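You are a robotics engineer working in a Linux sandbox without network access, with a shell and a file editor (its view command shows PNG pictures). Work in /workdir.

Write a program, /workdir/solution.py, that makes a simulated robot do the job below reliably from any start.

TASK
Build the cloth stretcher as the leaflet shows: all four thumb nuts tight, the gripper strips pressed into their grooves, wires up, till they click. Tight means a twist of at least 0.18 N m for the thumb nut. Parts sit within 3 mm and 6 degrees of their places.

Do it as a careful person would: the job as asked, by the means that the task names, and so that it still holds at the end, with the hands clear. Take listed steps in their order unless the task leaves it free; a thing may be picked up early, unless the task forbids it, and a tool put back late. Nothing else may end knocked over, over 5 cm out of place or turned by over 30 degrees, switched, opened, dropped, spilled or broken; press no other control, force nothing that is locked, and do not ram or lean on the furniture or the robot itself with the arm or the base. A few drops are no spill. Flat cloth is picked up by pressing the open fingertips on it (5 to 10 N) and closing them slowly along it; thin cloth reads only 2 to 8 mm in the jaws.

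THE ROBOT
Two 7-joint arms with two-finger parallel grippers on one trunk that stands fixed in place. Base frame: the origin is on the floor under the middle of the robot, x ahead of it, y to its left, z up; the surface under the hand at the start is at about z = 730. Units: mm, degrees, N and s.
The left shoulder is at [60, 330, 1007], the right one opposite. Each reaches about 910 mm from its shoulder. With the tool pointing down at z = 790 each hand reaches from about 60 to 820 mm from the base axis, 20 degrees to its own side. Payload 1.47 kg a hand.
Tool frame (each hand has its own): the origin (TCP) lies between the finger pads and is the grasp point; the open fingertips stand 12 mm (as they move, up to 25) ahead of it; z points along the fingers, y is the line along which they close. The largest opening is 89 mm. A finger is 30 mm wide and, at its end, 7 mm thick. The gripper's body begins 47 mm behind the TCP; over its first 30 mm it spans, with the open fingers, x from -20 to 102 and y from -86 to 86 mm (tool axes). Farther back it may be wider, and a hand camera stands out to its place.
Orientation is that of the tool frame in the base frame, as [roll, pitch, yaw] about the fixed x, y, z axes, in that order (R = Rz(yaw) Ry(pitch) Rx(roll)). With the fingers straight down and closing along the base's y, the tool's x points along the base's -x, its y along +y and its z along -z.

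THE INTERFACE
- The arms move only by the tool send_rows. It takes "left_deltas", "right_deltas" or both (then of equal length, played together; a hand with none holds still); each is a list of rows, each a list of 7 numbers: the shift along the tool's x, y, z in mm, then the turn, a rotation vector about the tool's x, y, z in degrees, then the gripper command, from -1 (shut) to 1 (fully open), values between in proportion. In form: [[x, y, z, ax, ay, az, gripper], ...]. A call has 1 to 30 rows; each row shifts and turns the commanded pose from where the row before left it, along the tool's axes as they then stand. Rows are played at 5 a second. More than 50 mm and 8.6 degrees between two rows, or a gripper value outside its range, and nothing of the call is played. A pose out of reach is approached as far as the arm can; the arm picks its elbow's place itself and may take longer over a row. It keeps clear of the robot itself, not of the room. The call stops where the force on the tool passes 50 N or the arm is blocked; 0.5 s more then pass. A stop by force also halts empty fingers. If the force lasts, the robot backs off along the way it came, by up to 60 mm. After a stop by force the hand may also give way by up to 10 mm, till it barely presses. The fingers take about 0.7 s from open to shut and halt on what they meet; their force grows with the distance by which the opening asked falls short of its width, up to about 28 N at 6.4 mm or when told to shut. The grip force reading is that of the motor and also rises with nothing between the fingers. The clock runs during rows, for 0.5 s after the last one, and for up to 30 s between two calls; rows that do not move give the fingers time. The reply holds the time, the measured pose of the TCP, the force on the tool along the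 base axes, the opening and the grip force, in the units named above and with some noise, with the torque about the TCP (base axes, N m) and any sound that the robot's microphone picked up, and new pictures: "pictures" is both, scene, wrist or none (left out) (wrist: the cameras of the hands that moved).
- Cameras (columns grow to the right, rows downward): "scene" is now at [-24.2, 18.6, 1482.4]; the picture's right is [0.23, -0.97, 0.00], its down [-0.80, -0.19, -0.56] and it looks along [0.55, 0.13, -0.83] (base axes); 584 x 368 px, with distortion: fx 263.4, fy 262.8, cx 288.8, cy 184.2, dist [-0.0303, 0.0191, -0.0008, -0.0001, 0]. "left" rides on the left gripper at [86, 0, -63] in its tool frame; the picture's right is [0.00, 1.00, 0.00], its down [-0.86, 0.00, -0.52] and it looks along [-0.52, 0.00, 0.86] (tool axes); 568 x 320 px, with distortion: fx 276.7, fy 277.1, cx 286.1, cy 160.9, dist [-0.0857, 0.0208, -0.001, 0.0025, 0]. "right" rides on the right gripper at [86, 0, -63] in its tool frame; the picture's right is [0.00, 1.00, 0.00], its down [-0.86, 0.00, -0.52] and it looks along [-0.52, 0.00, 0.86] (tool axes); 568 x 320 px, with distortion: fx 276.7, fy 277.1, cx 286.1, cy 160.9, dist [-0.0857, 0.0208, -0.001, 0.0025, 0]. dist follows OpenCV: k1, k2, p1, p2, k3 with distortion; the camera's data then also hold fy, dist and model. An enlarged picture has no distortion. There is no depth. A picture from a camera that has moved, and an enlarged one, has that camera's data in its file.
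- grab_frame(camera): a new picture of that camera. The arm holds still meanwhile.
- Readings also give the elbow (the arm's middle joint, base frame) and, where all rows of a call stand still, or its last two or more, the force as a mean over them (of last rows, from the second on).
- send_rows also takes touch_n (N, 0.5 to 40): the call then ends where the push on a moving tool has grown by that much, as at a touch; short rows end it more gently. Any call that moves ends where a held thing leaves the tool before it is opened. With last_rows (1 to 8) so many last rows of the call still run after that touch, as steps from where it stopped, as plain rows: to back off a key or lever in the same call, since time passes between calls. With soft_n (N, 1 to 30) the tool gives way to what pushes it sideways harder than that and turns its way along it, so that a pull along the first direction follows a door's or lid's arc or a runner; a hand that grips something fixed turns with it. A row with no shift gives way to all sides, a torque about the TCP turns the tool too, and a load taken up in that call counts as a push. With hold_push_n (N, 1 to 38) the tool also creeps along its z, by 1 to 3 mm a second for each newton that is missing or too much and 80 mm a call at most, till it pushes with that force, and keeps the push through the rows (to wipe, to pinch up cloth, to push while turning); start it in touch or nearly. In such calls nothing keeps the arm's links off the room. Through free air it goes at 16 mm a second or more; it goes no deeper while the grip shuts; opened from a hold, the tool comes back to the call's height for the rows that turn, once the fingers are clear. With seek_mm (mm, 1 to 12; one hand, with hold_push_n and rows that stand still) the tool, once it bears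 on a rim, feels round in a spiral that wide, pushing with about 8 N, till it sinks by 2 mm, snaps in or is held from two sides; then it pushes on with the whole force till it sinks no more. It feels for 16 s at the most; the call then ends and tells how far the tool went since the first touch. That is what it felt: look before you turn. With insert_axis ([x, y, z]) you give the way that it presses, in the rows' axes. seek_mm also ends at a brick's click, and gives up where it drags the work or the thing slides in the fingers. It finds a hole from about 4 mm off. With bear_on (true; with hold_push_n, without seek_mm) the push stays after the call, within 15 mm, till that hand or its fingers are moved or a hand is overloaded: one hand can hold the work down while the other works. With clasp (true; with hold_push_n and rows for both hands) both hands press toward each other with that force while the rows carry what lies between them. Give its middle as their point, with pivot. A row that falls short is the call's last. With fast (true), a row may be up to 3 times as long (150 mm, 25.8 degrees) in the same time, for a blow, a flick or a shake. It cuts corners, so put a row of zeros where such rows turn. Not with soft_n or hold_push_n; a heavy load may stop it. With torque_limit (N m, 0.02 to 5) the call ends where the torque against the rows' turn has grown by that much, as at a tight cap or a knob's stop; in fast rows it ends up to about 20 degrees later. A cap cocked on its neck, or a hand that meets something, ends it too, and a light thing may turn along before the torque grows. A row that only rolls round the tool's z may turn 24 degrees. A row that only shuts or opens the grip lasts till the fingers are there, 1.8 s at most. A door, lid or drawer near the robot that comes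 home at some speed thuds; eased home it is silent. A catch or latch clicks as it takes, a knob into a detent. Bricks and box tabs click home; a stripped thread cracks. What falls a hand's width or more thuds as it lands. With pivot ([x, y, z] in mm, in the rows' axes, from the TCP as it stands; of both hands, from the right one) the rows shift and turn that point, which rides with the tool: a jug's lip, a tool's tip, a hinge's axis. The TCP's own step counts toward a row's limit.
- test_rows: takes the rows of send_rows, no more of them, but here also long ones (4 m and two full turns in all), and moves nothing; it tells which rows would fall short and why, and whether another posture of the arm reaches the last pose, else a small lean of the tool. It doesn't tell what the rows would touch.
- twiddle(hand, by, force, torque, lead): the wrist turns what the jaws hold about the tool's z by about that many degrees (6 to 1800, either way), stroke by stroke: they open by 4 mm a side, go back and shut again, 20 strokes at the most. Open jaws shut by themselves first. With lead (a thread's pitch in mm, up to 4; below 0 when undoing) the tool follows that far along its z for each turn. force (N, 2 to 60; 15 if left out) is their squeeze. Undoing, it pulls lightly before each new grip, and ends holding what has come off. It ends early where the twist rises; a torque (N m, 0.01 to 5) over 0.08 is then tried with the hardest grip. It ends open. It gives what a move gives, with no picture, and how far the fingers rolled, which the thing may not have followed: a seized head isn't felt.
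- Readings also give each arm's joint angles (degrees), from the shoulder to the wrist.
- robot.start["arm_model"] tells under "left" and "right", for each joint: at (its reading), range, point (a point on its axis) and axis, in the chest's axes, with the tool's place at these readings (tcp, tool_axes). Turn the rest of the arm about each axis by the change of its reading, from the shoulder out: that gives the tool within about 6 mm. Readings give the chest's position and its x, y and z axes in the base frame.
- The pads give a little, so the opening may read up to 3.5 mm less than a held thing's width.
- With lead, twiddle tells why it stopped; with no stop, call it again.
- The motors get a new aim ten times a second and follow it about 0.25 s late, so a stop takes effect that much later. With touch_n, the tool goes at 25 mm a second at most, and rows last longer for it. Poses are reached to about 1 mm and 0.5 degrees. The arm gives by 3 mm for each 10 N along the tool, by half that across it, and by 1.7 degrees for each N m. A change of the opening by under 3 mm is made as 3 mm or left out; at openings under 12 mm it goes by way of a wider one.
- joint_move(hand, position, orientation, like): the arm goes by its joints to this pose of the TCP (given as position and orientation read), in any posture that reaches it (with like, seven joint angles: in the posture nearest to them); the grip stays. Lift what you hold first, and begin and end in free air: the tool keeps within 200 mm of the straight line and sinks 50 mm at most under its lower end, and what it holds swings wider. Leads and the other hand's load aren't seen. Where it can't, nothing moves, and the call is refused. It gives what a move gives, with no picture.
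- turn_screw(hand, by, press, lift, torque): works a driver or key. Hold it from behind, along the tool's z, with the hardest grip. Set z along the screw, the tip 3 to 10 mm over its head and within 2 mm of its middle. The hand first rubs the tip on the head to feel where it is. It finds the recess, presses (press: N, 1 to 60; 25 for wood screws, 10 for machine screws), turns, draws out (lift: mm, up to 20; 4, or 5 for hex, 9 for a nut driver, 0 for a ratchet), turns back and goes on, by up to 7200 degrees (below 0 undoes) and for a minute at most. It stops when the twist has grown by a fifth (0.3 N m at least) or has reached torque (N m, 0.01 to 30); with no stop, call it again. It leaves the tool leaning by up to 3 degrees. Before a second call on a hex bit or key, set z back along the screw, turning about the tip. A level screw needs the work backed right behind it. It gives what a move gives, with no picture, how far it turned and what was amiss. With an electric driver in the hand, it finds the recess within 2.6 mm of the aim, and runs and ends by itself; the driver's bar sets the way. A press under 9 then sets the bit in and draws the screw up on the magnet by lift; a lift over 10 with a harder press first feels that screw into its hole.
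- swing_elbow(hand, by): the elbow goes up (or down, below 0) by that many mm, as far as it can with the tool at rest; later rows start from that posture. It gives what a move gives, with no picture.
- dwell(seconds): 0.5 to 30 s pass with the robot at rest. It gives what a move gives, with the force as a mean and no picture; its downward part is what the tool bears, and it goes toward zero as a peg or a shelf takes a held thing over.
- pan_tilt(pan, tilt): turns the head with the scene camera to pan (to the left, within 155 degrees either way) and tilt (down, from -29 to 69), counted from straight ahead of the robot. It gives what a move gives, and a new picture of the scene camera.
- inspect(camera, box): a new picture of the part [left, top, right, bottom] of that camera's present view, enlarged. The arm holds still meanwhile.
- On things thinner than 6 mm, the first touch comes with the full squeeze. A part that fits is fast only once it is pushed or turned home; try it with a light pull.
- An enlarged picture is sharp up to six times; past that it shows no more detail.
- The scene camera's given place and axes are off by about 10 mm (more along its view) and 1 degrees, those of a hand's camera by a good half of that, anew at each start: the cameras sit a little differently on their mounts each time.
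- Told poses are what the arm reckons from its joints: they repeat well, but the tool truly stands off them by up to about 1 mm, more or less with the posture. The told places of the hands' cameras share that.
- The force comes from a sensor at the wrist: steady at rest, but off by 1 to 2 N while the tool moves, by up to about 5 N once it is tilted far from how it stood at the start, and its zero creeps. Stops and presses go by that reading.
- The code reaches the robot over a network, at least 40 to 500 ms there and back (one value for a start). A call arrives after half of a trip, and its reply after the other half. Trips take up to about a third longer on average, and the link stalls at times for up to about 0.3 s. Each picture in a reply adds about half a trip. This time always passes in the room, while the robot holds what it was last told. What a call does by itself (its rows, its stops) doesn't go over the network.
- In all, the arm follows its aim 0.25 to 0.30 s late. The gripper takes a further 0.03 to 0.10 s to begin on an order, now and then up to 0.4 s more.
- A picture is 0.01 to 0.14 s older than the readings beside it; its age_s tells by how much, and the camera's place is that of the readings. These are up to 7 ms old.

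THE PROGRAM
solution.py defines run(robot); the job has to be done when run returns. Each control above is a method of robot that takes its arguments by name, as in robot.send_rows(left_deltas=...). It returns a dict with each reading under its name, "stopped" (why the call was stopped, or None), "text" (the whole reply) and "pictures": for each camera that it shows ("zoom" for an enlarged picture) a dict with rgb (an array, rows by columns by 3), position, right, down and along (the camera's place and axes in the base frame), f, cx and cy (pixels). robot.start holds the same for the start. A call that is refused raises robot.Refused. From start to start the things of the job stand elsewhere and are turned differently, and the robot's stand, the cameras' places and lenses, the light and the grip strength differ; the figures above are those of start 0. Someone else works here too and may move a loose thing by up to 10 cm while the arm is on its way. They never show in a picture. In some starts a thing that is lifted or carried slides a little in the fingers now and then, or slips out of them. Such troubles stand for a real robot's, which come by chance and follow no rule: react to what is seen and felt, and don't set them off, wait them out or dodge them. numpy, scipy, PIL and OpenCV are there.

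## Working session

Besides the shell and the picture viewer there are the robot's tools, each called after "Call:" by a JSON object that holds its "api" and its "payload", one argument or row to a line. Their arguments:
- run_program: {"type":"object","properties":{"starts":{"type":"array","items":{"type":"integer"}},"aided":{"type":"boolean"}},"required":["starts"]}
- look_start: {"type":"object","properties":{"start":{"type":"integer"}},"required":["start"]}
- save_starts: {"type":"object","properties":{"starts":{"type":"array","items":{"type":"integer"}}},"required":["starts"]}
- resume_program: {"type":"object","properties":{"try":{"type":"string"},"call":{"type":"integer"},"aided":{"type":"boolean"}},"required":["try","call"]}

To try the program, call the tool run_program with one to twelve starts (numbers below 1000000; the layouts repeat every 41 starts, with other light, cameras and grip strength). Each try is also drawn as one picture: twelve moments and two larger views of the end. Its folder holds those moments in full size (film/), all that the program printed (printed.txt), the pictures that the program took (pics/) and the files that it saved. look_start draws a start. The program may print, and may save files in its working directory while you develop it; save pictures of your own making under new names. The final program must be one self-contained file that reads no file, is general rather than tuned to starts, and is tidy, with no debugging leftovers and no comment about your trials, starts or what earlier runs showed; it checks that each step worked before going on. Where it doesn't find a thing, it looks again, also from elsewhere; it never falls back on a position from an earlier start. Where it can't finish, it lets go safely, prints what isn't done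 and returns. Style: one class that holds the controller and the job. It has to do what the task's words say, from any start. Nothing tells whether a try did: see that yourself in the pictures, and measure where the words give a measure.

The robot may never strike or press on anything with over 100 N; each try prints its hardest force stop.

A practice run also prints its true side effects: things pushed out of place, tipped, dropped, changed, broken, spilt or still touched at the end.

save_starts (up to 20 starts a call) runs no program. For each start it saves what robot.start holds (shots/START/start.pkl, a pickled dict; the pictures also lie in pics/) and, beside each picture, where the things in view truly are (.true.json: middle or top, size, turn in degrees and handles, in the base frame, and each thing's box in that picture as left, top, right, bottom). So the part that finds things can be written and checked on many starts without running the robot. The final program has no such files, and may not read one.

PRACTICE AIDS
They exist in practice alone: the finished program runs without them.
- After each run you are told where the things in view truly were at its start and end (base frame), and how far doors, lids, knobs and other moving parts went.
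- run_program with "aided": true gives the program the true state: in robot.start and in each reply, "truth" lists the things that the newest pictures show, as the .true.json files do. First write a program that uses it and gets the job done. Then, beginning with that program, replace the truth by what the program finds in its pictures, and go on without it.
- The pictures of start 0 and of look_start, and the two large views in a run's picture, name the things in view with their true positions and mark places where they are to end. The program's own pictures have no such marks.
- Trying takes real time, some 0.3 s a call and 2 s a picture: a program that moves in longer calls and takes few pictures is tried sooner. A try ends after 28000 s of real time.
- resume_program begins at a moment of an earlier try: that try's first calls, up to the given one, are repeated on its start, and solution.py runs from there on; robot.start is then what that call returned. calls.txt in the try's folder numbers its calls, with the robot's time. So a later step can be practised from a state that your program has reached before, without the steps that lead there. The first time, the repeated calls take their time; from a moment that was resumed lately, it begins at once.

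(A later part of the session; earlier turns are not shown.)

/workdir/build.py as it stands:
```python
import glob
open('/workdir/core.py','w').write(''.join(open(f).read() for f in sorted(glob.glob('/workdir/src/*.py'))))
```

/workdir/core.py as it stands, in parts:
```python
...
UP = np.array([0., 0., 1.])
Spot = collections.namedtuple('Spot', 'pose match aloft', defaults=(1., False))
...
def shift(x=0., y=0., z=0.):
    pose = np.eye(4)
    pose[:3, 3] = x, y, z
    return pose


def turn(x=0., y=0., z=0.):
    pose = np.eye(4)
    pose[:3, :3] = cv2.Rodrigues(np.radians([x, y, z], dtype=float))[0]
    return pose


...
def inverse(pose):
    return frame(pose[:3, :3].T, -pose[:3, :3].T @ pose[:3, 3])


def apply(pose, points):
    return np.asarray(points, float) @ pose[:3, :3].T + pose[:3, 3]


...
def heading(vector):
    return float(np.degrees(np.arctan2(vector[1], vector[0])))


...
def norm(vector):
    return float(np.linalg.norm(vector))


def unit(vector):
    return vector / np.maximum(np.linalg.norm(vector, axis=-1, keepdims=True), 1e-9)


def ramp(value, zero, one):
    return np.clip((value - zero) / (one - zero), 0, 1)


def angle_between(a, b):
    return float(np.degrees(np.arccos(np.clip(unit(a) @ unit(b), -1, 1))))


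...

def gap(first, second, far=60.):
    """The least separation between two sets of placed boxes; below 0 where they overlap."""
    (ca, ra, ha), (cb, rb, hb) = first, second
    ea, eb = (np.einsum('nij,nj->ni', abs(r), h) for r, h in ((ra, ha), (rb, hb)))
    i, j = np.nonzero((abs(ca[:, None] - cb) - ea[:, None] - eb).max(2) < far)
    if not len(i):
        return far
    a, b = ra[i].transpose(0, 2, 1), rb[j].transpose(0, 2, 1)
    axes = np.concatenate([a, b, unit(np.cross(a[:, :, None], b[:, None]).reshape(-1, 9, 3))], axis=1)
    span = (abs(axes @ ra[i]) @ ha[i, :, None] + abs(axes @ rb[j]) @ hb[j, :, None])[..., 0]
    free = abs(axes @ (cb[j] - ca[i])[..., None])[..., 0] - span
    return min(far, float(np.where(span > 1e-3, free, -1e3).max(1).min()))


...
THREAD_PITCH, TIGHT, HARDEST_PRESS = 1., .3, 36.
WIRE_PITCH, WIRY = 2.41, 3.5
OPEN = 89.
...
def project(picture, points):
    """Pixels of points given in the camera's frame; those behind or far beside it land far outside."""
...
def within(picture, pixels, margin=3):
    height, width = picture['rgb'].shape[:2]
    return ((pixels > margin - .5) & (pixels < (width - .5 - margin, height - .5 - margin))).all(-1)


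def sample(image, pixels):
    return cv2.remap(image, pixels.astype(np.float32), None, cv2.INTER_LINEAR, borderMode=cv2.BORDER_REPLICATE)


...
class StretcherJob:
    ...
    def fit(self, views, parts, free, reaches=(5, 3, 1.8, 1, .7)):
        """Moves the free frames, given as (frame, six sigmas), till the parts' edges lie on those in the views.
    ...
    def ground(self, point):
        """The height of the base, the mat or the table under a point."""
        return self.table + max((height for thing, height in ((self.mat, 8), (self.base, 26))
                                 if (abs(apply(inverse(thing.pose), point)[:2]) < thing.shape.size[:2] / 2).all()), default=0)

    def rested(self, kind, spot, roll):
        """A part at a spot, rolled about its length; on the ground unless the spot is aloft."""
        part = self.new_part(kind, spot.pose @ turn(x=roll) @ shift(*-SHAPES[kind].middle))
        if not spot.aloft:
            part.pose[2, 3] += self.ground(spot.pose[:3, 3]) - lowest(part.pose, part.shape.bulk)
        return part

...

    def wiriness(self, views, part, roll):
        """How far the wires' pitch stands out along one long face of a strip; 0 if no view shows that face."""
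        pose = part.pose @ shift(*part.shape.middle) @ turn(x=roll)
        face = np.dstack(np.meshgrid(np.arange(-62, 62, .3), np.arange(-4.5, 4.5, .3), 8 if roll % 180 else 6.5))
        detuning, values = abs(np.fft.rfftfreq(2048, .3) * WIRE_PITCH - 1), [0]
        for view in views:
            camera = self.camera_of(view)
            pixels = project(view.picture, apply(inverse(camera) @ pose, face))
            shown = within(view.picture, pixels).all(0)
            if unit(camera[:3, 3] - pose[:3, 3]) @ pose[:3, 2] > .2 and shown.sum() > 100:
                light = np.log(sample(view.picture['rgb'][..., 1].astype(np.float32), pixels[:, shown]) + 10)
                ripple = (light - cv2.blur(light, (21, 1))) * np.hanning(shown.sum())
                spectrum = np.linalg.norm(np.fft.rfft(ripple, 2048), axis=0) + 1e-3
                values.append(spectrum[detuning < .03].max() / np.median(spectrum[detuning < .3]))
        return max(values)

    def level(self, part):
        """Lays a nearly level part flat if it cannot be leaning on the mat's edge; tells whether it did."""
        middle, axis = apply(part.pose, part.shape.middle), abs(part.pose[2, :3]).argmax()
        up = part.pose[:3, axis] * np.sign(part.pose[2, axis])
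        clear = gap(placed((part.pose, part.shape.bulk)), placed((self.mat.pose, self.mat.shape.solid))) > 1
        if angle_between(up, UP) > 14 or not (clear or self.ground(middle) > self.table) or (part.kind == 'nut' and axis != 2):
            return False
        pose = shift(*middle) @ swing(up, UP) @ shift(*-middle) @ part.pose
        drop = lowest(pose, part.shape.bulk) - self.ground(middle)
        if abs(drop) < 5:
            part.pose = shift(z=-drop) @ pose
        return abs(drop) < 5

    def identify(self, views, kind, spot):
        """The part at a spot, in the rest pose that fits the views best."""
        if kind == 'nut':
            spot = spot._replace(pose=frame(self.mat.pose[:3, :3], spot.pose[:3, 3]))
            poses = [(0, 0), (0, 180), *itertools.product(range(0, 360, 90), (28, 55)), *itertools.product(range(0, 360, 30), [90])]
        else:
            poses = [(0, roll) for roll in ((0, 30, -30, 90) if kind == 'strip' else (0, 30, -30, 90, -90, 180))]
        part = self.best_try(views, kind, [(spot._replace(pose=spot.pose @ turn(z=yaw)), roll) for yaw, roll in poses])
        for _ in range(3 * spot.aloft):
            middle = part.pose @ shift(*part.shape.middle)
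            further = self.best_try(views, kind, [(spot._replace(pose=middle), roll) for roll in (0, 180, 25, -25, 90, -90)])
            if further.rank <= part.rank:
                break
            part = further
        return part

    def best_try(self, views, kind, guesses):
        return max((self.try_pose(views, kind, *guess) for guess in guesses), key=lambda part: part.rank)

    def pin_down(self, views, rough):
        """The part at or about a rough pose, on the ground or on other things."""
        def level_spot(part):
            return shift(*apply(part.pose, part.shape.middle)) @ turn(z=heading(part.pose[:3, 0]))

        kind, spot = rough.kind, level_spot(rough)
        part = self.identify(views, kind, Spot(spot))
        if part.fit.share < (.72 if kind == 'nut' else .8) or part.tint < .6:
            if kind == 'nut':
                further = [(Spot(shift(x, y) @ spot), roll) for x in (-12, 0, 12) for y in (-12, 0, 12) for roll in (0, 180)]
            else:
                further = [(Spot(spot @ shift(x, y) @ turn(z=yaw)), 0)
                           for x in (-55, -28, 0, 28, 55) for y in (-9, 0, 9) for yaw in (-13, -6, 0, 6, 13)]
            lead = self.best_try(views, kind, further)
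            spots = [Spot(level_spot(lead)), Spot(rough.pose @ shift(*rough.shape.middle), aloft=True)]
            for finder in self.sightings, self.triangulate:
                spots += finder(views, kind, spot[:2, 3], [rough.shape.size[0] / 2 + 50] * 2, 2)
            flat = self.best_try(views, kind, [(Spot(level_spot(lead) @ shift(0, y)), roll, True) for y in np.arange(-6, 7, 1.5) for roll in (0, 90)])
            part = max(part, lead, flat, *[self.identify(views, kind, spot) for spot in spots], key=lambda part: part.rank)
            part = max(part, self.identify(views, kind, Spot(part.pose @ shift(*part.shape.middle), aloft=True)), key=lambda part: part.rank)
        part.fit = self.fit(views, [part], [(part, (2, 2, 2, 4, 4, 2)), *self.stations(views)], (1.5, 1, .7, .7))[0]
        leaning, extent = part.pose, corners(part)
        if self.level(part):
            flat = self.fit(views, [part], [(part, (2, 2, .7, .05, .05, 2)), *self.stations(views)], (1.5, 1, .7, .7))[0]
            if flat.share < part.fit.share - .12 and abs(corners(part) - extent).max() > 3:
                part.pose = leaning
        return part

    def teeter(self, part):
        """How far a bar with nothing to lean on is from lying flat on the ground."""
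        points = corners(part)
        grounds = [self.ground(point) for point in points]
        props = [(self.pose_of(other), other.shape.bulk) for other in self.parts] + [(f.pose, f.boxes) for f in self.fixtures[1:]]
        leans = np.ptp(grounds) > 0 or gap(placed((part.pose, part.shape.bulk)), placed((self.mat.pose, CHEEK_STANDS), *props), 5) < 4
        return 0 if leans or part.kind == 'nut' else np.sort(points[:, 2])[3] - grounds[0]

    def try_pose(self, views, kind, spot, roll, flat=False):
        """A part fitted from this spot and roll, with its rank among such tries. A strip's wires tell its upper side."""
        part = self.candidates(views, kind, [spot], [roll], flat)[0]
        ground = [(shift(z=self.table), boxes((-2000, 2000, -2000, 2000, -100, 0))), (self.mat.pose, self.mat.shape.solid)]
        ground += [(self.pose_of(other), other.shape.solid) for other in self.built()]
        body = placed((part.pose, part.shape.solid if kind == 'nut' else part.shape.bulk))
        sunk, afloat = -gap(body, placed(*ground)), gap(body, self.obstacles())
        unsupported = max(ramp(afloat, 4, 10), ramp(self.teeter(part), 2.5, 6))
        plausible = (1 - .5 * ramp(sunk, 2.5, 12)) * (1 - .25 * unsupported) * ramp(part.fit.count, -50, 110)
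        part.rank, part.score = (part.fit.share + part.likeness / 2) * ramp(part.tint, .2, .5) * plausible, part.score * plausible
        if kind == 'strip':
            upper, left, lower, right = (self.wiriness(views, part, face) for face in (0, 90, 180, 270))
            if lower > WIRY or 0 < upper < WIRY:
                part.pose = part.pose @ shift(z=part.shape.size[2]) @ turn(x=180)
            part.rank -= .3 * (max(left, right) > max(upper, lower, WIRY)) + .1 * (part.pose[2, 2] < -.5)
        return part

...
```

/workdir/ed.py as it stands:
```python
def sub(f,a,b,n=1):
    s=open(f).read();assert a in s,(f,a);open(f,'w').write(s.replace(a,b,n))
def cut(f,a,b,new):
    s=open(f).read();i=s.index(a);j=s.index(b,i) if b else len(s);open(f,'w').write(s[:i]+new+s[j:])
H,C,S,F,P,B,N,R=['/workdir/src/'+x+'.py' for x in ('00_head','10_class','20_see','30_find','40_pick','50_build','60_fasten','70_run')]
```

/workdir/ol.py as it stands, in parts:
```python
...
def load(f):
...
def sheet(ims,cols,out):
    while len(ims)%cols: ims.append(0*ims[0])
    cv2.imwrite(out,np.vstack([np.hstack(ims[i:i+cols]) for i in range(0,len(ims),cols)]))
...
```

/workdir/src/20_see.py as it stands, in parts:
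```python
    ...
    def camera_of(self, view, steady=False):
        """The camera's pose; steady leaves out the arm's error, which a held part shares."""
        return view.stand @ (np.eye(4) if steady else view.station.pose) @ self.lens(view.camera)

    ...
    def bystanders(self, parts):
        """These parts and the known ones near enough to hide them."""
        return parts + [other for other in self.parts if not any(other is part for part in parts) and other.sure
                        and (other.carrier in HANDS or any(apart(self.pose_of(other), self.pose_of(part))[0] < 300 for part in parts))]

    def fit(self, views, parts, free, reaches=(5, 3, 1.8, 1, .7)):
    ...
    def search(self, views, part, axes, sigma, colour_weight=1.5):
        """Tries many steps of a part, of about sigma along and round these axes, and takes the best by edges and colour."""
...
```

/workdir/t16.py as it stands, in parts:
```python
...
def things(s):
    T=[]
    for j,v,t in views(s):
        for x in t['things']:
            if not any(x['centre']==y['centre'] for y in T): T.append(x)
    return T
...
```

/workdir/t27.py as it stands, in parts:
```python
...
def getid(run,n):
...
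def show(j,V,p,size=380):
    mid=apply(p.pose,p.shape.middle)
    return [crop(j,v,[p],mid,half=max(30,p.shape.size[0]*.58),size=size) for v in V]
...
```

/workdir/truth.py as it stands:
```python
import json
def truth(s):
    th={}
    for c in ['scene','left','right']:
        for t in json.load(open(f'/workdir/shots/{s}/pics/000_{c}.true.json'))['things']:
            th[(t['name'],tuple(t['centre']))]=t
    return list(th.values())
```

```bash
cd /workdir && cat > t46.py <<'EOF'
from ol import *
R=pickle.load(open('/tmp/pool.pkl','rb'));S=SHAPES['strip']
mid=lambda P:apply(P,S.middle)
def d(c,ref): 
    return max(abs(apply(c,[(s*70,0,6.5) for s in(-1,1)])-apply(ref,[(s*70*np.sign(c[:3,0]@ref[:3,0]),0,6.5) for s in(-1,1)])).ravel())
def sh(c): return f"{c['src'][-5:]} s{c['share']:.2f} l{c['like']:.2f} c{c['cover']:.2f} r{c['rank']:.2f} t{angle_between(c['pose'][:3,2],UP):.0f}"
for run,n,fin,share,T,C in R:
    a=max(C,key=lambda c:c['rank']);b=max(C,key=lambda c:c['share']+np.nan_to_num(c['cover'])*.3)
    t=''
    if T:
        t=T[0];tp=shift(*t['centre'])@turn(z=t['yaw'])@shift(z=-8)
        t=f"T tilt{t['tilt']} dA{norm((mid(a['pose'])-t['centre'])[:2]):.0f} dB{norm((mid(b['pose'])-t['centre'])[:2]):.0f}"
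    if d(a['pose'],b['pose'])>2 or a['share']<.85: print(run[:3],run[9:],n,'A',sh(a),'| B',sh(b),'| d%.0f'%d(a['pose'],b['pose']),t)
EOF
python t46.py
```

```text
033 4 82 A old s0.76 l1.60 c0.65 r1.56 t1 | B old s0.77 l1.22 c0.65 r1.38 t1 | d1 T tilt0 dA1 dB2
034 42 566 A old s0.85 l1.15 c0.97 r1.43 t6 | B old s0.87 l0.68 c0.97 r1.22 t4 | d2 T tilt4 dA2 dB2
034 46 782 A old s0.79 l1.96 c0.96 r1.77 t10 | B old s0.83 l1.71 c0.97 r1.68 t13 | d1 
034 46 886 A t_fin s0.85 l1.89 c0.99 r1.79 t0 | B t_fin s0.85 l1.89 c0.99 r1.79 t0 | d0 T tilt0 dA2 dB2
034 49 674 A old s0.78 l1.59 c0.23 r1.58 t42 | B old s0.98 l1.14 c0.99 r1.55 t0 | d9 T tilt0 dA7 dB1
034 49 678 A old s0.81 l1.58 c0.27 r1.60 t92 | B t_fin s0.98 l1.06 c0.99 r1.51 t0 | d13 T tilt0 dA12 dB1
034 49 919 A rough s0.85 l2.15 c0.98 r1.92 t0 | B t_fin s0.85 l2.14 c0.97 r1.92 t0 | d0 T tilt0 dA2 dB2
034 49 966 A old s0.83 l0.99 c0.98 r1.33 t5 | B old s0.83 l0.99 c0.98 r1.33 t5 | d0 T tilt8 dA1 dB1
034 51 958 A t_fin s0.80 l2.26 c0.96 r1.93 t0 | B old s0.82 l2.20 c0.96 r1.92 t1 | d0 T tilt0 dA0 dB0
034 51 1183 A old s0.78 l1.80 c0.97 r1.68 t25 | B old s0.78 l1.47 c0.97 r1.52 t25 | d0 
034 60 297 A old s0.80 l1.53 c0.00 r1.27 t66 | B old s0.91 l1.35 c0.03 r0.90 t38 | d8 
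035 20 71 A rough s0.83 l1.94 c0.96 r1.80 t0 | B rough s0.83 l1.94 c0.96 r1.80 t0 | d0 T tilt0 dA1 dB1
035 20 633 A old s0.83 l2.07 c0.99 r1.87 t1 | B rough s0.88 l1.95 c0.98 r1.85 t0 | d0 
035 20 682 A old s0.81 l2.29 c0.96 r1.95 t1 | B t_fin s0.82 l2.21 c0.96 r1.93 t0 | d0 T tilt0 dA1 dB1
035 23 707 A t_fin s0.82 l2.08 c0.98 r1.86 t0 | B t_fin s0.82 l2.05 c0.98 r1.85 t0 | d0 T tilt0 dA1 dB1
035 24 588 A old s0.77 l1.07 c0.90 r1.30 t88 | B old s0.81 l1.09 c0.78 r1.18 t77 | d2 T tilt90 dA1 dB2
035 24 616 A old s0.82 l2.25 c0.96 r1.95 t0 | B rough s0.84 l1.88 c0.97 r1.78 t0 | d0 T tilt0 dA0 dB0
035 24 692 A old s0.80 l2.29 c0.98 r1.95 t0 | B old s0.80 l2.29 c0.98 r1.95 t0 | d0 T tilt0 dA0 dB0
035 24 817 A old s0.92 l1.97 c1.00 r1.91 t4 | B old s0.95 l1.92 c1.00 r1.91 t3 | d3 
035 24 886 A old s0.64 l0.90 c0.20 r0.99 t132 | B old s0.69 l0.20 c0.19 r0.01 t166 | d77 T tilt90 dA28 dB59
035 24 1664 A old s0.67 l1.42 c0.23 r1.26 t106 | B old s0.75 l0.94 c0.23 r0.98 t107 | d4 
035 24 1989 A old s0.62 l0.74 c0.15 r1.00 t95 | B t_fin s0.67 l0.53 c0.19 r0.83 t180 | d11 
035 24 2349 A old s0.69 l0.86 c0.06 r1.12 t88 | B old s0.67 l0.84 c0.12 r0.99 t175 | d2 
035 24 3795 A old s0.74 l1.01 c0.20 r1.24 t104 | B old s0.74 l1.01 c0.20 r1.24 t104 | d0 
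035 24 3935 A old s0.69 l1.05 c0.03 r0.91 t102 | B old s0.81 l0.55 c0.04 r0.75 t77 | d10 
035 27 416 A old s0.69 l0.87 c0.30 r1.13 t108 | B old s0.71 l0.88 c0.29 r1.05 t162 | d2 
035 27 793 A old s0.72 l1.08 c0.29 r1.26 t103 | B old s0.74 l1.13 c0.31 r1.24 t92 | d2 T tilt18 dA102 dB103
035 27 822 A old s0.54 l1.17 c0.13 r1.03 t140 | B old s0.57 l0.90 c0.13 r0.68 t133 | d3 
```

```bash
cd /workdir && cat > e22.py <<'EOF'
from ed import *
cut(F,'''    def wiriness(self''','''    def level(self''','''    def wires(self, views, part, roll):
        """The share of one long face of a strip that shows the wires' pitch, or None if no view shows that face."""
        def ripple(pitch):
            power = sum(cv2.blur(light * wave(2 * np.pi * face[..., 0] / pitch), (40, 1)) ** 2 for wave in (np.sin, np.cos))
            return np.sqrt(cv2.blur(power, (1, 10)) + 1e-8)

        pose, shares = part.pose @ shift(*part.shape.middle) @ turn(x=roll), []
        face = np.dstack(np.meshgrid(np.arange(-69, 69, .3), np.arange(-7.2, 7.2, .3), 8))
        for view in views:
            camera = self.camera_of(view)
            if unit(camera[:3, 3] - pose[:3, 3]) @ pose[:3, 2] > .2:
                pixels = project(view.picture, apply(inverse(camera) @ pose, face))
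                light = np.log(sample(view.picture['rgb'][..., 1].astype(np.float32), pixels) + 10)
                light, shown = light - cv2.blur(light, (8, 1)), within(view.picture, pixels)
                if shown.mean() > .25:
                    shares.append(ramp(2 * ripple(WIRE_PITCH) / (ripple(.7 * WIRE_PITCH) + ripple(1.66 * WIRE_PITCH)), 1.3, 2.2)[shown].mean())
        return float(np.mean(shares)) if shares else None

''')
cut(F,'''            upper, left, lower, right = (self.wiriness''','''        return part

    def calibrate''','''            upper, left, lower, right = (self.wires(views, part, face) for face in (0, 90, 180, 270))
            if (lower or 0) > WIRY or (upper is not None and upper < WIRY):
                part.pose = part.pose @ shift(z=part.shape.size[2]) @ turn(x=180)
            part.wired = max(upper or 0, lower or 0)
            part.rank += .4 * ramp(part.wired, .35, .9) - .3 * (max(left or 0, right or 0) > max(part.wired, WIRY)) - .1 * (part.pose[2, 2] < -.5)
''')
sub(H,'WIRE_PITCH, WIRY = 2.41, 3.5','WIRE_PITCH, WIRY = 2.41, .42')
sub(F,'''        if part.fit.share < (.72 if kind == 'nut' else .8) or part.tint < .6:
''','''        if part.fit.share < (.72 if kind == 'nut' else .8) or part.tint < .6 or (kind == 'strip' and part.wired < .85):
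''')
sub(F,'''            flat = self.best_try(views, kind, [(Spot(level_spot(lead) @ shift(0, y)), roll, True) for y in np.arange(-6, 7, 1.5) for roll in (0, 90)])
''','''            lying = [(Spot(level_spot(lead) @ shift(0, y)), roll, True) for y in np.arange(-6, 7, 1.5) for roll in (0, 90)]
            for start, y, roll in itertools.product((spot, level_spot(lead)), (0, -10, 10), (0, 90)):
                guess = self.rested(kind, Spot(start @ shift(0, y)), roll)
                self.search(views, guess, start[:3, :3], (11, 5, .3, .05, .05, 3), colour_weight=0)
                lying.append((Spot(level_spot(guess)), roll, True))
            flat = self.best_try(views, kind, lying)
''')
EOF
python e22.py && python build.py && export OMP_NUM_THREADS=1 OPENBLAS_NUM_THREADS=1 && python t27.py 034_49:674 034_49:678 034_60:297 035_27:515 035_24:49 035_24:588 033_4:82 034_51:1183
```

```text
034_start49 674 strip [ 210.57 -220.12  729.75    0.     -0.     88.3 ] sh0.97 ti1.00 n204 rk1.96 11s
034_start49 678 strip [ 210.27 -220.39  729.78    0.     -0.     88.28] sh0.98 ti1.00 n198 rk1.92 11s
034_start60 297 strip [825.25 133.25 743.08  54.53  49.86  83.12] sh0.80 ti0.57 n80 rk1.27 10s
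035_start27 515 strip [315.1   53.57 735.9    4.54  -2.88 -78.16] sh0.75 ti1.00 n202 rk1.79 11s
035_start24 49 strip [ 316.05 -294.56  737.49  -68.71  -70.16   70.16] sh0.88 ti1.00 n222 rk1.56 10s
035_start24 588 strip [ 315.99 -294.98  737.57  -68.7   -70.17   70.17] sh0.71 ti1.00 n220 rk1.70 11s
033_start4 82 strip [ 465.7  -248.38  738.9    -0.     -0.      0.19] sh0.77 ti0.63 n202 rk1.79 10s
034_start51 1183 strip [631.63  50.17 809.15   0.55 -24.54  -3.18] sh0.74 ti0.89 n224 rk2.08 13s
```

View /tmp/a.png

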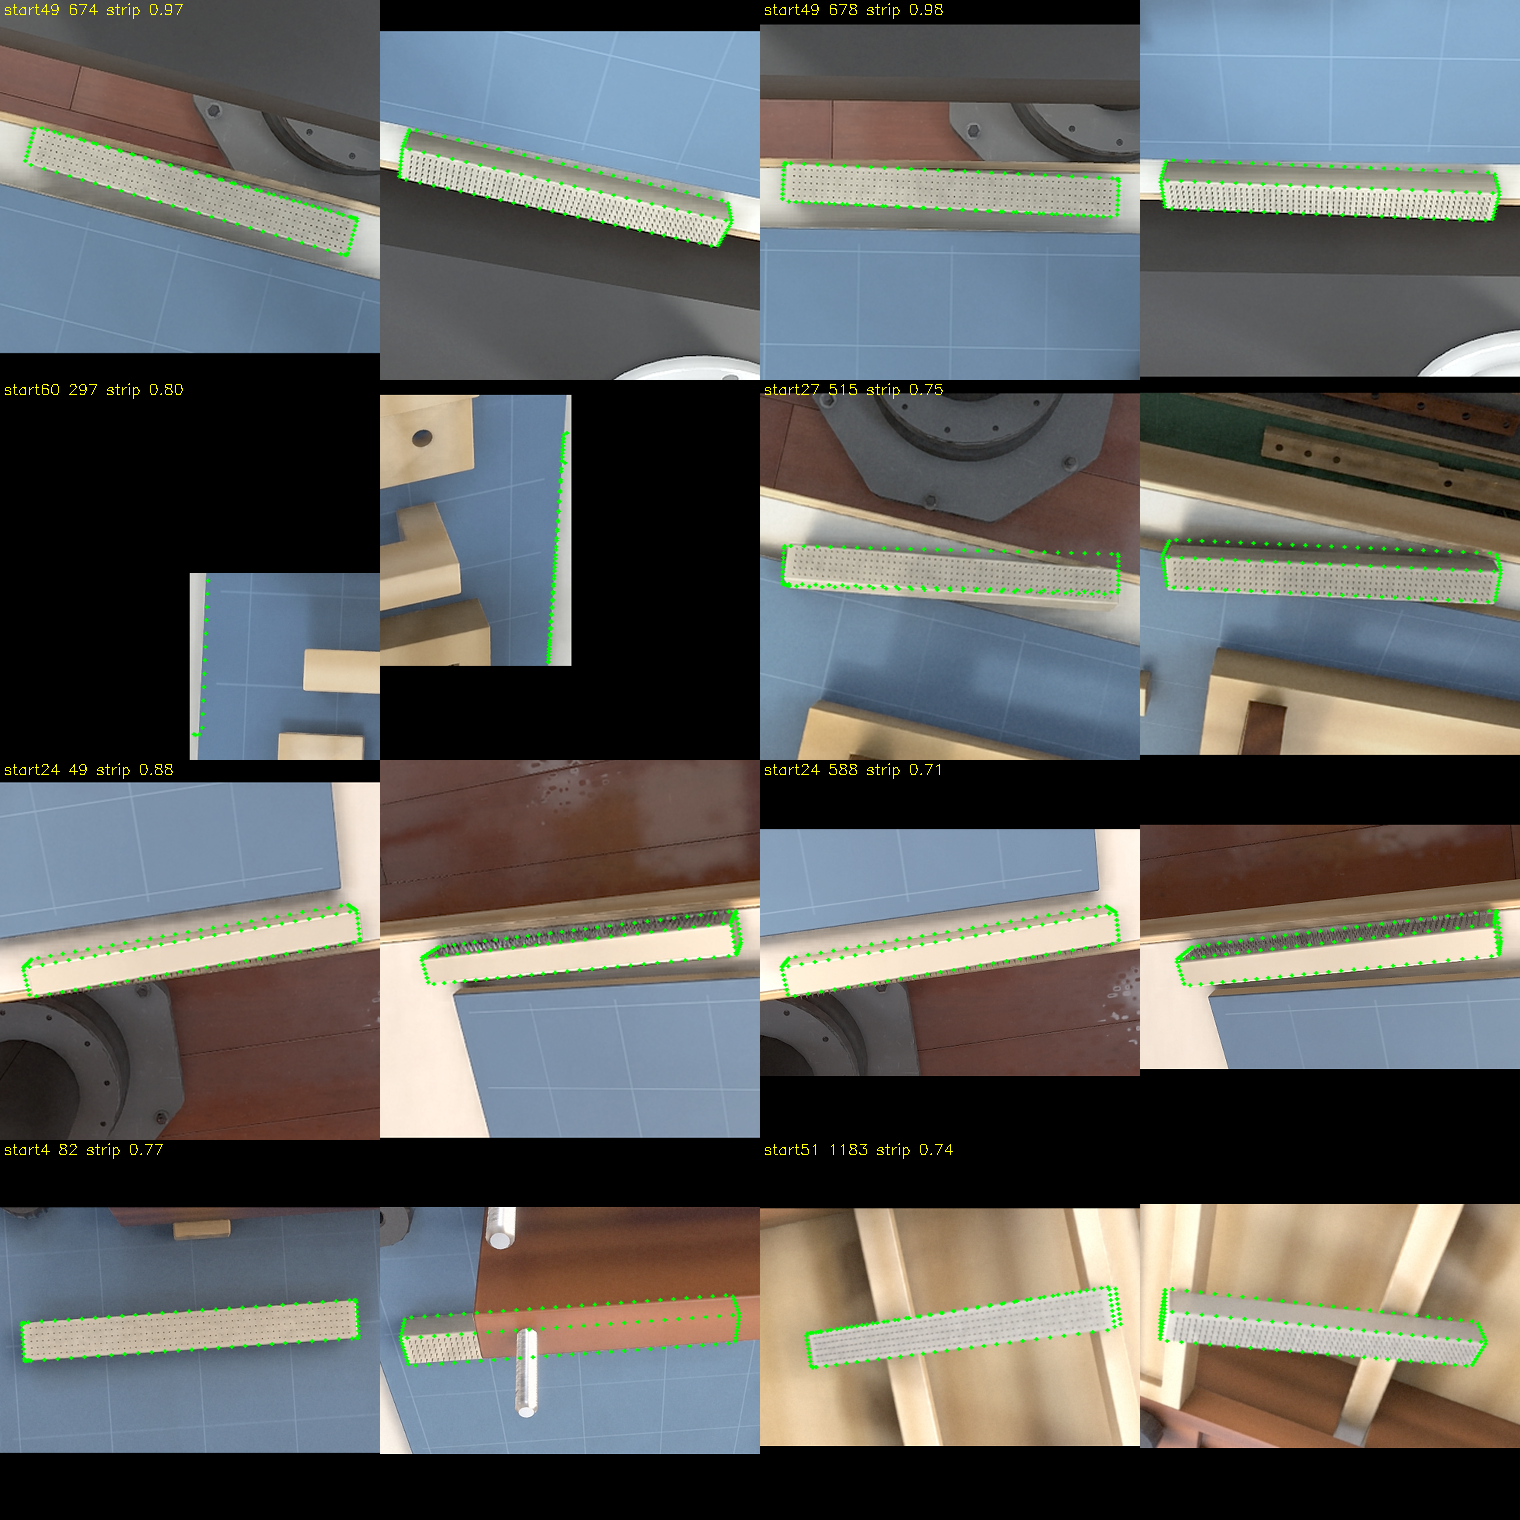

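```bash
cd /workdir && cat > t44.py <<'EOF'
from t27 import *
from truth import truth
T=[t for t in truth(27) if t['name']=='gripper strip' and t['centre'][0]<350];print(T)
j,V,rough=getid('035_start27',515);t=T[0]
print(fmt(rough.pose),j.table)
for roll in (0,18,-18,30,-30):
  for aloft in (False,True):
    p=j.try_pose(V,'strip',Spot(shift(*t['centre'])@turn(z=t['yaw']),aloft=aloft),roll);print(roll,fmt(p.pose),fmt(p.fit),fmt(p.likeness),fmt(p.rank),fmt(p.wired),fmt(angle_between(p.pose[:3,2],UP)))
for roll in (18,-18):
    p=j.rested('strip',Spot(shift(*t['centre'])@turn(z=t['yaw']),aloft=True),roll);p.pose=shift(z=-1.5)@p.pose
    j.search(V,p,p.pose[:3,:3],(3,2,2,5,2,2),0)
    q=j.try_pose(V,'strip',Spot(p.pose@shift(*p.shape.middle),aloft=True),0,True);print('edges',fmt(q.pose),fmt(q.fit),fmt(q.likeness),fmt(q.rank),fmt(q.wired),fmt(angle_between(q.pose[:3,2],UP)))
p=j.pin_down(V,rough);print('found',fmt(p.pose),fmt(p.fit),fmt(p.likeness),fmt(p.rank),fmt(p.wired))
EOF
python t44.py
```

```text
[{'name': 'gripper strip', 'centre': [318.0, 55.0, 743.0], 'size': [140.0, 16.0, 16.0], 'yaw': 100.0, 'tilt': 18, 'foot_top_z': [730.0, 757.0]}]
[319.25  55.13 735.39  10.12 -12.3  -80.22] 729.9497039769017
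0 [319.02  54.36 731.77  -5.75  -4.02  99.9 ] {share=0.68 count=202} 1.39 1.57 0.96 6.16
0 [315.17  53.66 736.03  -3.27  -6.55 102.57] {share=0.73 count=202} 1.45 1.74 0.90 6.38
18 [311.77  53.27 735.37   4.36   4.95 100.99] {share=0.73 count=203} 1.18 1.65 0.92 5.77
18 [312.58  52.39 738.03  -1.66  -2.25 101.28] {share=0.74 count=202} 1.30 1.77 0.87 2.44
-18 [318.38  54.87 733.58 -11.39 -10.35  99.5 ] {share=0.70 count=206} 1.32 1.72 0.99 13.52
-18 [315.25  54.32 735.82  -3.91  -5.26 101.46] {share=0.70 count=208} 1.34 1.75 0.94 5.73
30 [313.46  53.62 736.28   9.73  13.33  99.9 ] {share=0.72 count=206} 1.14 1.64 0.96 14.48
30 [316.53  53.92 731.7   -2.5    0.56  97.35] {share=0.66 count=202} 1.27 1.50 0.97 2.26
-30 [316.43  53.46 730.71 -26.17 -35.24  94.58] {share=0.64 count=202} 1.43 0.73 0.46 38.83
-30 [318.28  52.93 729.45 -27.79 -38.96  94.03] {share=0.75 count=202} 1.34 0.67 0.50 42.33
edges [315.48  54.45 735.26  12.92  17.63  98.03] {share=0.81 count=206} 1.22 1.60 0.83 19.26
edges [319.58  55.23 735.35 -14.53 -14.02  98.68] {share=0.95 count=206} 1.39 2.05 0.99 17.76
found [315.1   53.57 735.9    4.54  -2.88 -78.16] {share=0.75 count=202} 1.39 1.79 0.92
```

```bash
cd /workdir && cat > e23.py <<'EOF'
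from ed import *
cut(F,'''    def pin_down(self''','''        part.fit = self.fit(views, [part], [(part, (2, 2, 2, 4, 4, 2))''','''    def by_edges(self, views, kind, spot, roll, sigma):
        """A close guess for try_pose, from a search that goes by edges alone."""
        part = self.rested(kind, spot, roll)
        self.search(views, part, spot.pose[:3, :3], sigma, colour_weight=0)
        return aloft_spot(part), 0, True

    def look_harder(self, views, rough, part):
        """Tries spots all round a rough pose and all that the views suggest, then small changes of the best; returns the best fit."""
        kind, spot = rough.kind, level_spot(rough)
        if kind == 'nut':
            further = [(Spot(shift(x, y) @ spot), roll) for x in (-12, 0, 12) for y in (-12, 0, 12) for roll in (0, 180)]
        else:
            further = [(Spot(spot @ shift(x, y) @ turn(z=yaw)), 0)
                       for x in (-55, -28, 0, 28, 55) for y in (-9, 0, 9) for yaw in (-13, -6, 0, 6, 13)]
        lead = self.best_try(views, kind, further)
        spots = [Spot(level_spot(lead)), aloft_spot(rough)]
        for finder in self.sightings, self.triangulate:
            spots += finder(views, kind, spot[:2, 3], [rough.shape.size[0] / 2 + 50] * 2, 2)
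        lying = [self.by_edges(views, kind, Spot(start @ shift(0, y)), roll, (min(11, rough.shape.size[0] / 6), 5, .3, .05, .05, 3))
                 for start in (spot, level_spot(lead)) for y in (0, -10, 10) for roll in (0, 90)]
        part = max(part, lead, self.best_try(views, kind, lying), *[self.identify(views, kind, spot) for spot in spots], key=rank_of)
        part = max(part, self.identify(views, kind, aloft_spot(part)), key=rank_of)
        for step in np.random.default_rng(0).normal(0, (3, 2.5, 2, 14, 2.5, 2), (0 if kind == 'nut' else 50, 6)):
            near = Spot(aloft_spot(part).pose @ shift(*step[:3]) @ turn(*step[3:]), aloft=True)
            part = max(part, self.try_pose(views, kind, *self.by_edges(views, kind, near, 0, (3, 2, 2, 5, 2, 2))), key=rank_of)
        return part

    def pin_down(self, views, rough):
        """The part at or about a rough pose, on the ground or on other things."""
        kind = rough.kind
        part = self.identify(views, kind, Spot(level_spot(rough)))
        if part.fit.share < (.72 if kind == 'nut' else .8) or part.tint < .6 or (kind == 'strip' and part.wired < .93):
            part = self.look_harder(views, rough, part)
''')
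sub(F,'''            middle = part.pose @ shift(*part.shape.middle)
            further = self.best_try(views, kind, [(spot._replace(pose=middle), roll)''','''            further = self.best_try(views, kind, [(spot._replace(pose=aloft_spot(part).pose), roll)''')
sub(F,'''for guess in guesses), key=lambda part: part.rank)''','''for guess in guesses), key=rank_of)''')
sub(H,'''def gap(first''','''def level_spot(part):
    """A level frame at a loose part's middle, with x along the part."""
    return shift(*apply(part.pose, part.shape.middle)) @ turn(z=heading(part.pose[:3, 0]))


def aloft_spot(part):
    return Spot(part.pose @ shift(*part.shape.middle), aloft=True)


def rank_of(part):
    return part.rank


def gap(first''')
EOF
python e23.py && python build.py && cat > t43.py <<'EOF'
"""re-identify logged parts that were not plain cases, compare with the logged pose"""
from t27 import *
def one(a):
    run,n,kind,pose,sh,rej=a
    try: j,V,rough=getid(run,n)
    except Exception as e: return None
    t=time.process_time();p=j.pin_down(V,rough);old=shift(*pose[:3])@turn(*pose[3:])
    d=norm(apply(p.pose,p.shape.middle)-apply(old,p.shape.middle));a=angle_between(p.pose[:3,2],old[:3,2])
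    return run,n,kind,d,a,sh,p.fit.share,p.fit.share+p.rank/2,angle_between(p.pose[:3,2],UP),angle_between(old[:3,2],UP),getattr(p,'wired',0),p.fit.count,time.process_time()-t
if __name__=='__main__':
    cv2.setNumThreads(1);A=[]
    for d in sorted(glob.glob('runs/03[45]_*')):
        seen=[]
        for l in open(d+'/log.txt'):
            m=re.match(r'(\d+) t\d+ identify \{kind=(.*) pose=\[([^\]]*)\].*share=(\S+).*tilt (\S+)',l)
            if m and float(m[4])>.5 and (float(m[4])<.84 or float(m[5])>1) and os.path.exists(f'{d}/st/{int(m[1]):04d}_id.pkl'):
                q=np.array(m[3].split(),float)
                if not any(norm(q[:3]-s[:3])<25 for s in seen): A.append((d[5:],int(m[1]),m[2],q,float(m[4]),0));seen.append(q)
    print(len(A),flush=True)
    with mp.Pool(2) as P: R=[r for r in P.imap(one,A) if r]
    pickle.dump(R,open('/tmp/reid.pkl','wb'))
    for r in R:
        if r[3]>1.5 or r[4]>5 or 1.3<r[7]<1.5: print(r[0][:3]+'_'+r[0][9:]+':%d'%r[1],r[2][:2],'d%.0f a%.0f sh %.2f>%.2f tot %.2f tilt %.0f<%.0f w%.2f n%d %.0fs'%r[3:],flush=True)
EOF
export OMP_NUM_THREADS=1 OPENBLAS_NUM_THREADS=1; python t27.py 035_27:515 034_49:674 035_24:588; time python t43.py
```

```text
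035_start27 515 strip [319.33  55.09 734.77  10.5  -12.84 -80.24] sh0.98 ti1.00 n207 rk2.08 13s
034_start49 674 strip [ 210.57 -220.13  729.75    0.     -0.     88.29] sh0.97 ti1.00 n204 rk1.97 13s
035_start24 588 strip [ 316.7  -294.9   737.75  -68.71  -70.17   70.17] sh0.79 ti1.00 n222 rk1.79 12s
121
034_42:566 st d1 a6 sh 0.84>0.93 tot 1.86 tilt 4<6 w1.00 n202 12s
034_42:576 nu d0 a0 sh 0.77>0.77 tot 1.30 tilt 0<0 w0.00 n172 1s
034_46:782 st d1 a6 sh 0.80>0.78 tot 1.87 tilt 12<10 w0.95 n203 15s
034_49:297 st d44 a40 sh 0.59>0.65 tot 1.25 tilt 90<130 w0.77 n202 12s
034_49:736 nu d0 a0 sh 0.73>0.73 tot 1.43 tilt 90<90 w0.00 n157 1s
034_51:104 ch d1 a0 sh 0.73>0.73 tot 1.46 tilt 0<0 w0.00 n561 19s
034_51:167 nu d0 a0 sh 0.78>0.78 tot 1.45 tilt 8<8 w0.00 n171 1s
034_51:329 cr d0 a0 sh 0.86>0.86 tot 1.37 tilt 6<6 w0.00 n675 0s
034_51:348 cr d0 a0 sh 0.76>0.76 tot 1.46 tilt 0<0 w0.00 n610 22s
034_54:1266 nu d0 a0 sh 0.68>0.68 tot 1.32 tilt 70<70 w0.00 n122 13s
034_56:577 nu d0 a0 sh 0.78>0.78 tot 1.42 tilt 51<51 w0.00 n195 1s
034_56:707 nu d0 a0 sh 0.71>0.71 tot 1.37 tilt 92<92 w0.00 n153 14s
034_60:297 st d4 a0 sh 0.80>0.96 tot 1.66 tilt 67<66 w0.00 n77 11s
035_24:49 st d0 a180 sh 0.91>0.91 tot 1.69 tilt 90<90 w0.71 n222 13s
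035_24:886 st d5 a14 sh 0.64>0.66 tot 1.27 tilt 117<132 w0.62 n208 11s
035_24:915 st d7 a0 sh 0.54>0.54 tot 1.06 tilt 119<119 w0.19 n203 15s
035_24:1088 st d2 a91 sh 0.55>0.56 tot 1.13 tilt 92<7 w0.15 n180 14s
035_24:1129 st d5 a0 sh 0.52>0.48 tot 0.99 tilt 121<121 w0.24 n191 13s
035_24:1267 st d3 a0 sh 0.54>0.55 tot 1.15 tilt 106<106 w0.31 n207 14s
035_24:1480 st d62 a8 sh 0.57>0.75 tot 1.47 tilt 112<120 w0.21 n202 13s
035_24:1514 st d27 a11 sh 0.54>0.57 tot 1.06 tilt 95<105 w0.00 n202 14s
035_24:1989 st d2 a3 sh 0.62>0.68 tot 1.21 tilt 93<95 w0.20 n200 14s
035_24:2048 st d6 a0 sh 0.52>0.51 tot 1.05 tilt 111<111 w0.25 n206 14s
035_24:2172 st d11 a0 sh 0.54>0.54 tot 1.06 tilt 119<119 w0.18 n200 14s
035_24:2371 st d1 a180 sh 0.54>0.55 tot 1.18 tilt 75<105 w0.47 n207 13s
035_24:2396 st d28 a66 sh 0.59>0.72 tot 1.37 tilt 90<24 w0.21 n199 15s
035_24:2532 st d55 a8 sh 0.58>0.56 tot 1.11 tilt 111<119 w0.17 n202 15s
035_27:416 st d28 a54 sh 0.69>0.55 tot 1.14 tilt 36<18 w0.50 n194 14s
035_27:793 st d5 a90 sh 0.72>0.73 tot 1.36 tilt 90<0 w0.30 n133 14s
035_27:822 st d16 a4 sh 0.61>0.54 tot 1.06 tilt 140<136 w0.20 n203 14s
real	8m10.440s
user	15m53.576s
sys	0m10.664s
```

```bash
cd /workdir && export OMP_NUM_THREADS=1 OPENBLAS_NUM_THREADS=1; python t27.py 034_49:297 035_24:886 035_24:1480 035_24:2371 035_27:416 034_42:576
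```

```text
034_start49 297 strip [189.92 333.12 737.74  69.21  69.4   69.4 ] sh0.65 ti0.80 n202 rk1.21 11s
035_start24 886 strip [ 324.86 -272.46  757.26   89.93   87.71   54.35] sh0.66 ti0.62 n208 rk1.21 12s
035_start24 1480 strip [283.13 -81.78 739.36 -86.22 -84.16  57.68] sh0.75 ti0.75 n202 rk1.44 13s
035_start24 2371 strip [691.48  11.8  741.65 -57.93 -57.65  75.52] sh0.55 ti0.89 n207 rk1.25 13s
035_start27 416 strip [320.22 128.28 734.54 -28.72 -28.44  86.71] sh0.55 ti0.83 n194 rk1.18 13s
034_start42 576 nut [ 286.23 -272.52  738.44   -0.      0.     -3.7 ] sh0.77 ti0.91 n172 rk1.07 1s
```

View /tmp/a.png

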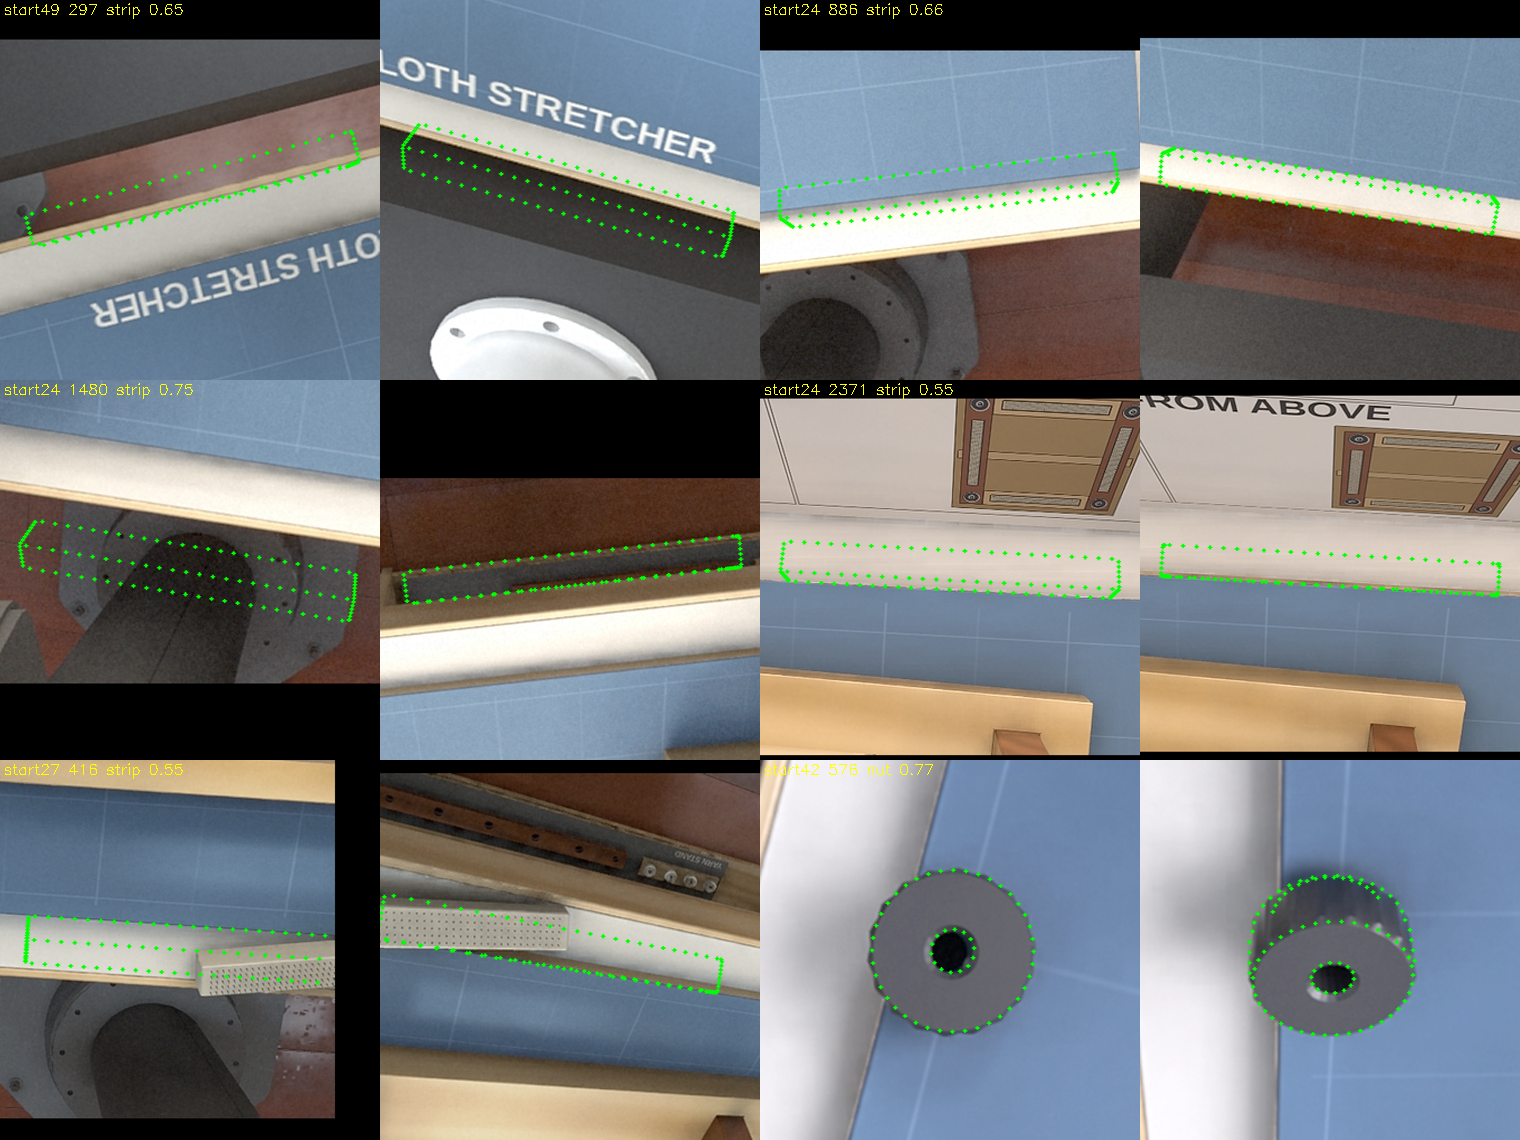

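```bash
cd /workdir && cat > e24.py <<'EOF'
from ed import *
sub(F,"part.rank += .4 * ramp(part.wired, .35, .9) - .3","part.rank += .4 * ramp(part.wired, .35, .9) - .2 - .3")
sub(F,"grounds = [self.ground(point) for point in points]","grounds = [self.ground(point) for point in (*points, *apply(part.pose, part.shape.filling[:25]))]")
EOF
python e24.py; python build.py; cat > t47.py <<'EOF'
from t27 import *
def one(a):
    run,n=a
    try: j,V,rough=getid(run,n)
    except Exception: return None
    p=j.pin_down(V,rough);tot=p.fit.share+p.rank/2
    if tot>1.45: return None
    ims=show(j,V,p,190);cv2.putText(ims[0],f'{run[9:]}:{n} {tot:.2f} s{p.fit.share:.2f}',(3,14),0,.5,(0,255,255),1);cv2.putText(ims[1],f'l{p.likeness:.2f} t{p.tint:.2f} n{p.fit.count}',(3,14),0,.5,(0,255,255),1)
    return tot,np.hstack(ims)
if __name__=='__main__':
    cv2.setNumThreads(1);A=[]
    for d in sorted(glob.glob('runs/03[2-5]_*')):
        seen=[]
        for l in open(d+'/log.txt'):
            m=re.match(r'(\d+) t\d+ identify \{kind=nut pose=\[([^\]]*)\].*share=(\S+).*tilt (\S+)',l)
            if m and .45<float(m[3])<.8 and os.path.exists(f'{d}/st/{int(m[1]):04d}_id.pkl'):
                q=np.array(m[2].split(),float)
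                if not any(norm(q[:3]-s[:3])<25 for s in seen): A.append((d[5:],int(m[1])));seen.append(q)
    print(len(A),flush=True)
    with mp.Pool(2) as P: R=sorted([r for r in P.imap(one,A) if r],key=lambda r:-r[0])
    print(len(R));sheet([r[1] for r in R[:28]],4,'/tmp/a.png')
EOF
export OMP_NUM_THREADS=1 OPENBLAS_NUM_THREADS=1; time python t47.py
```

```text
32
31
real	2m29.331s
user	4m44.232s
sys	0m4.303s
```

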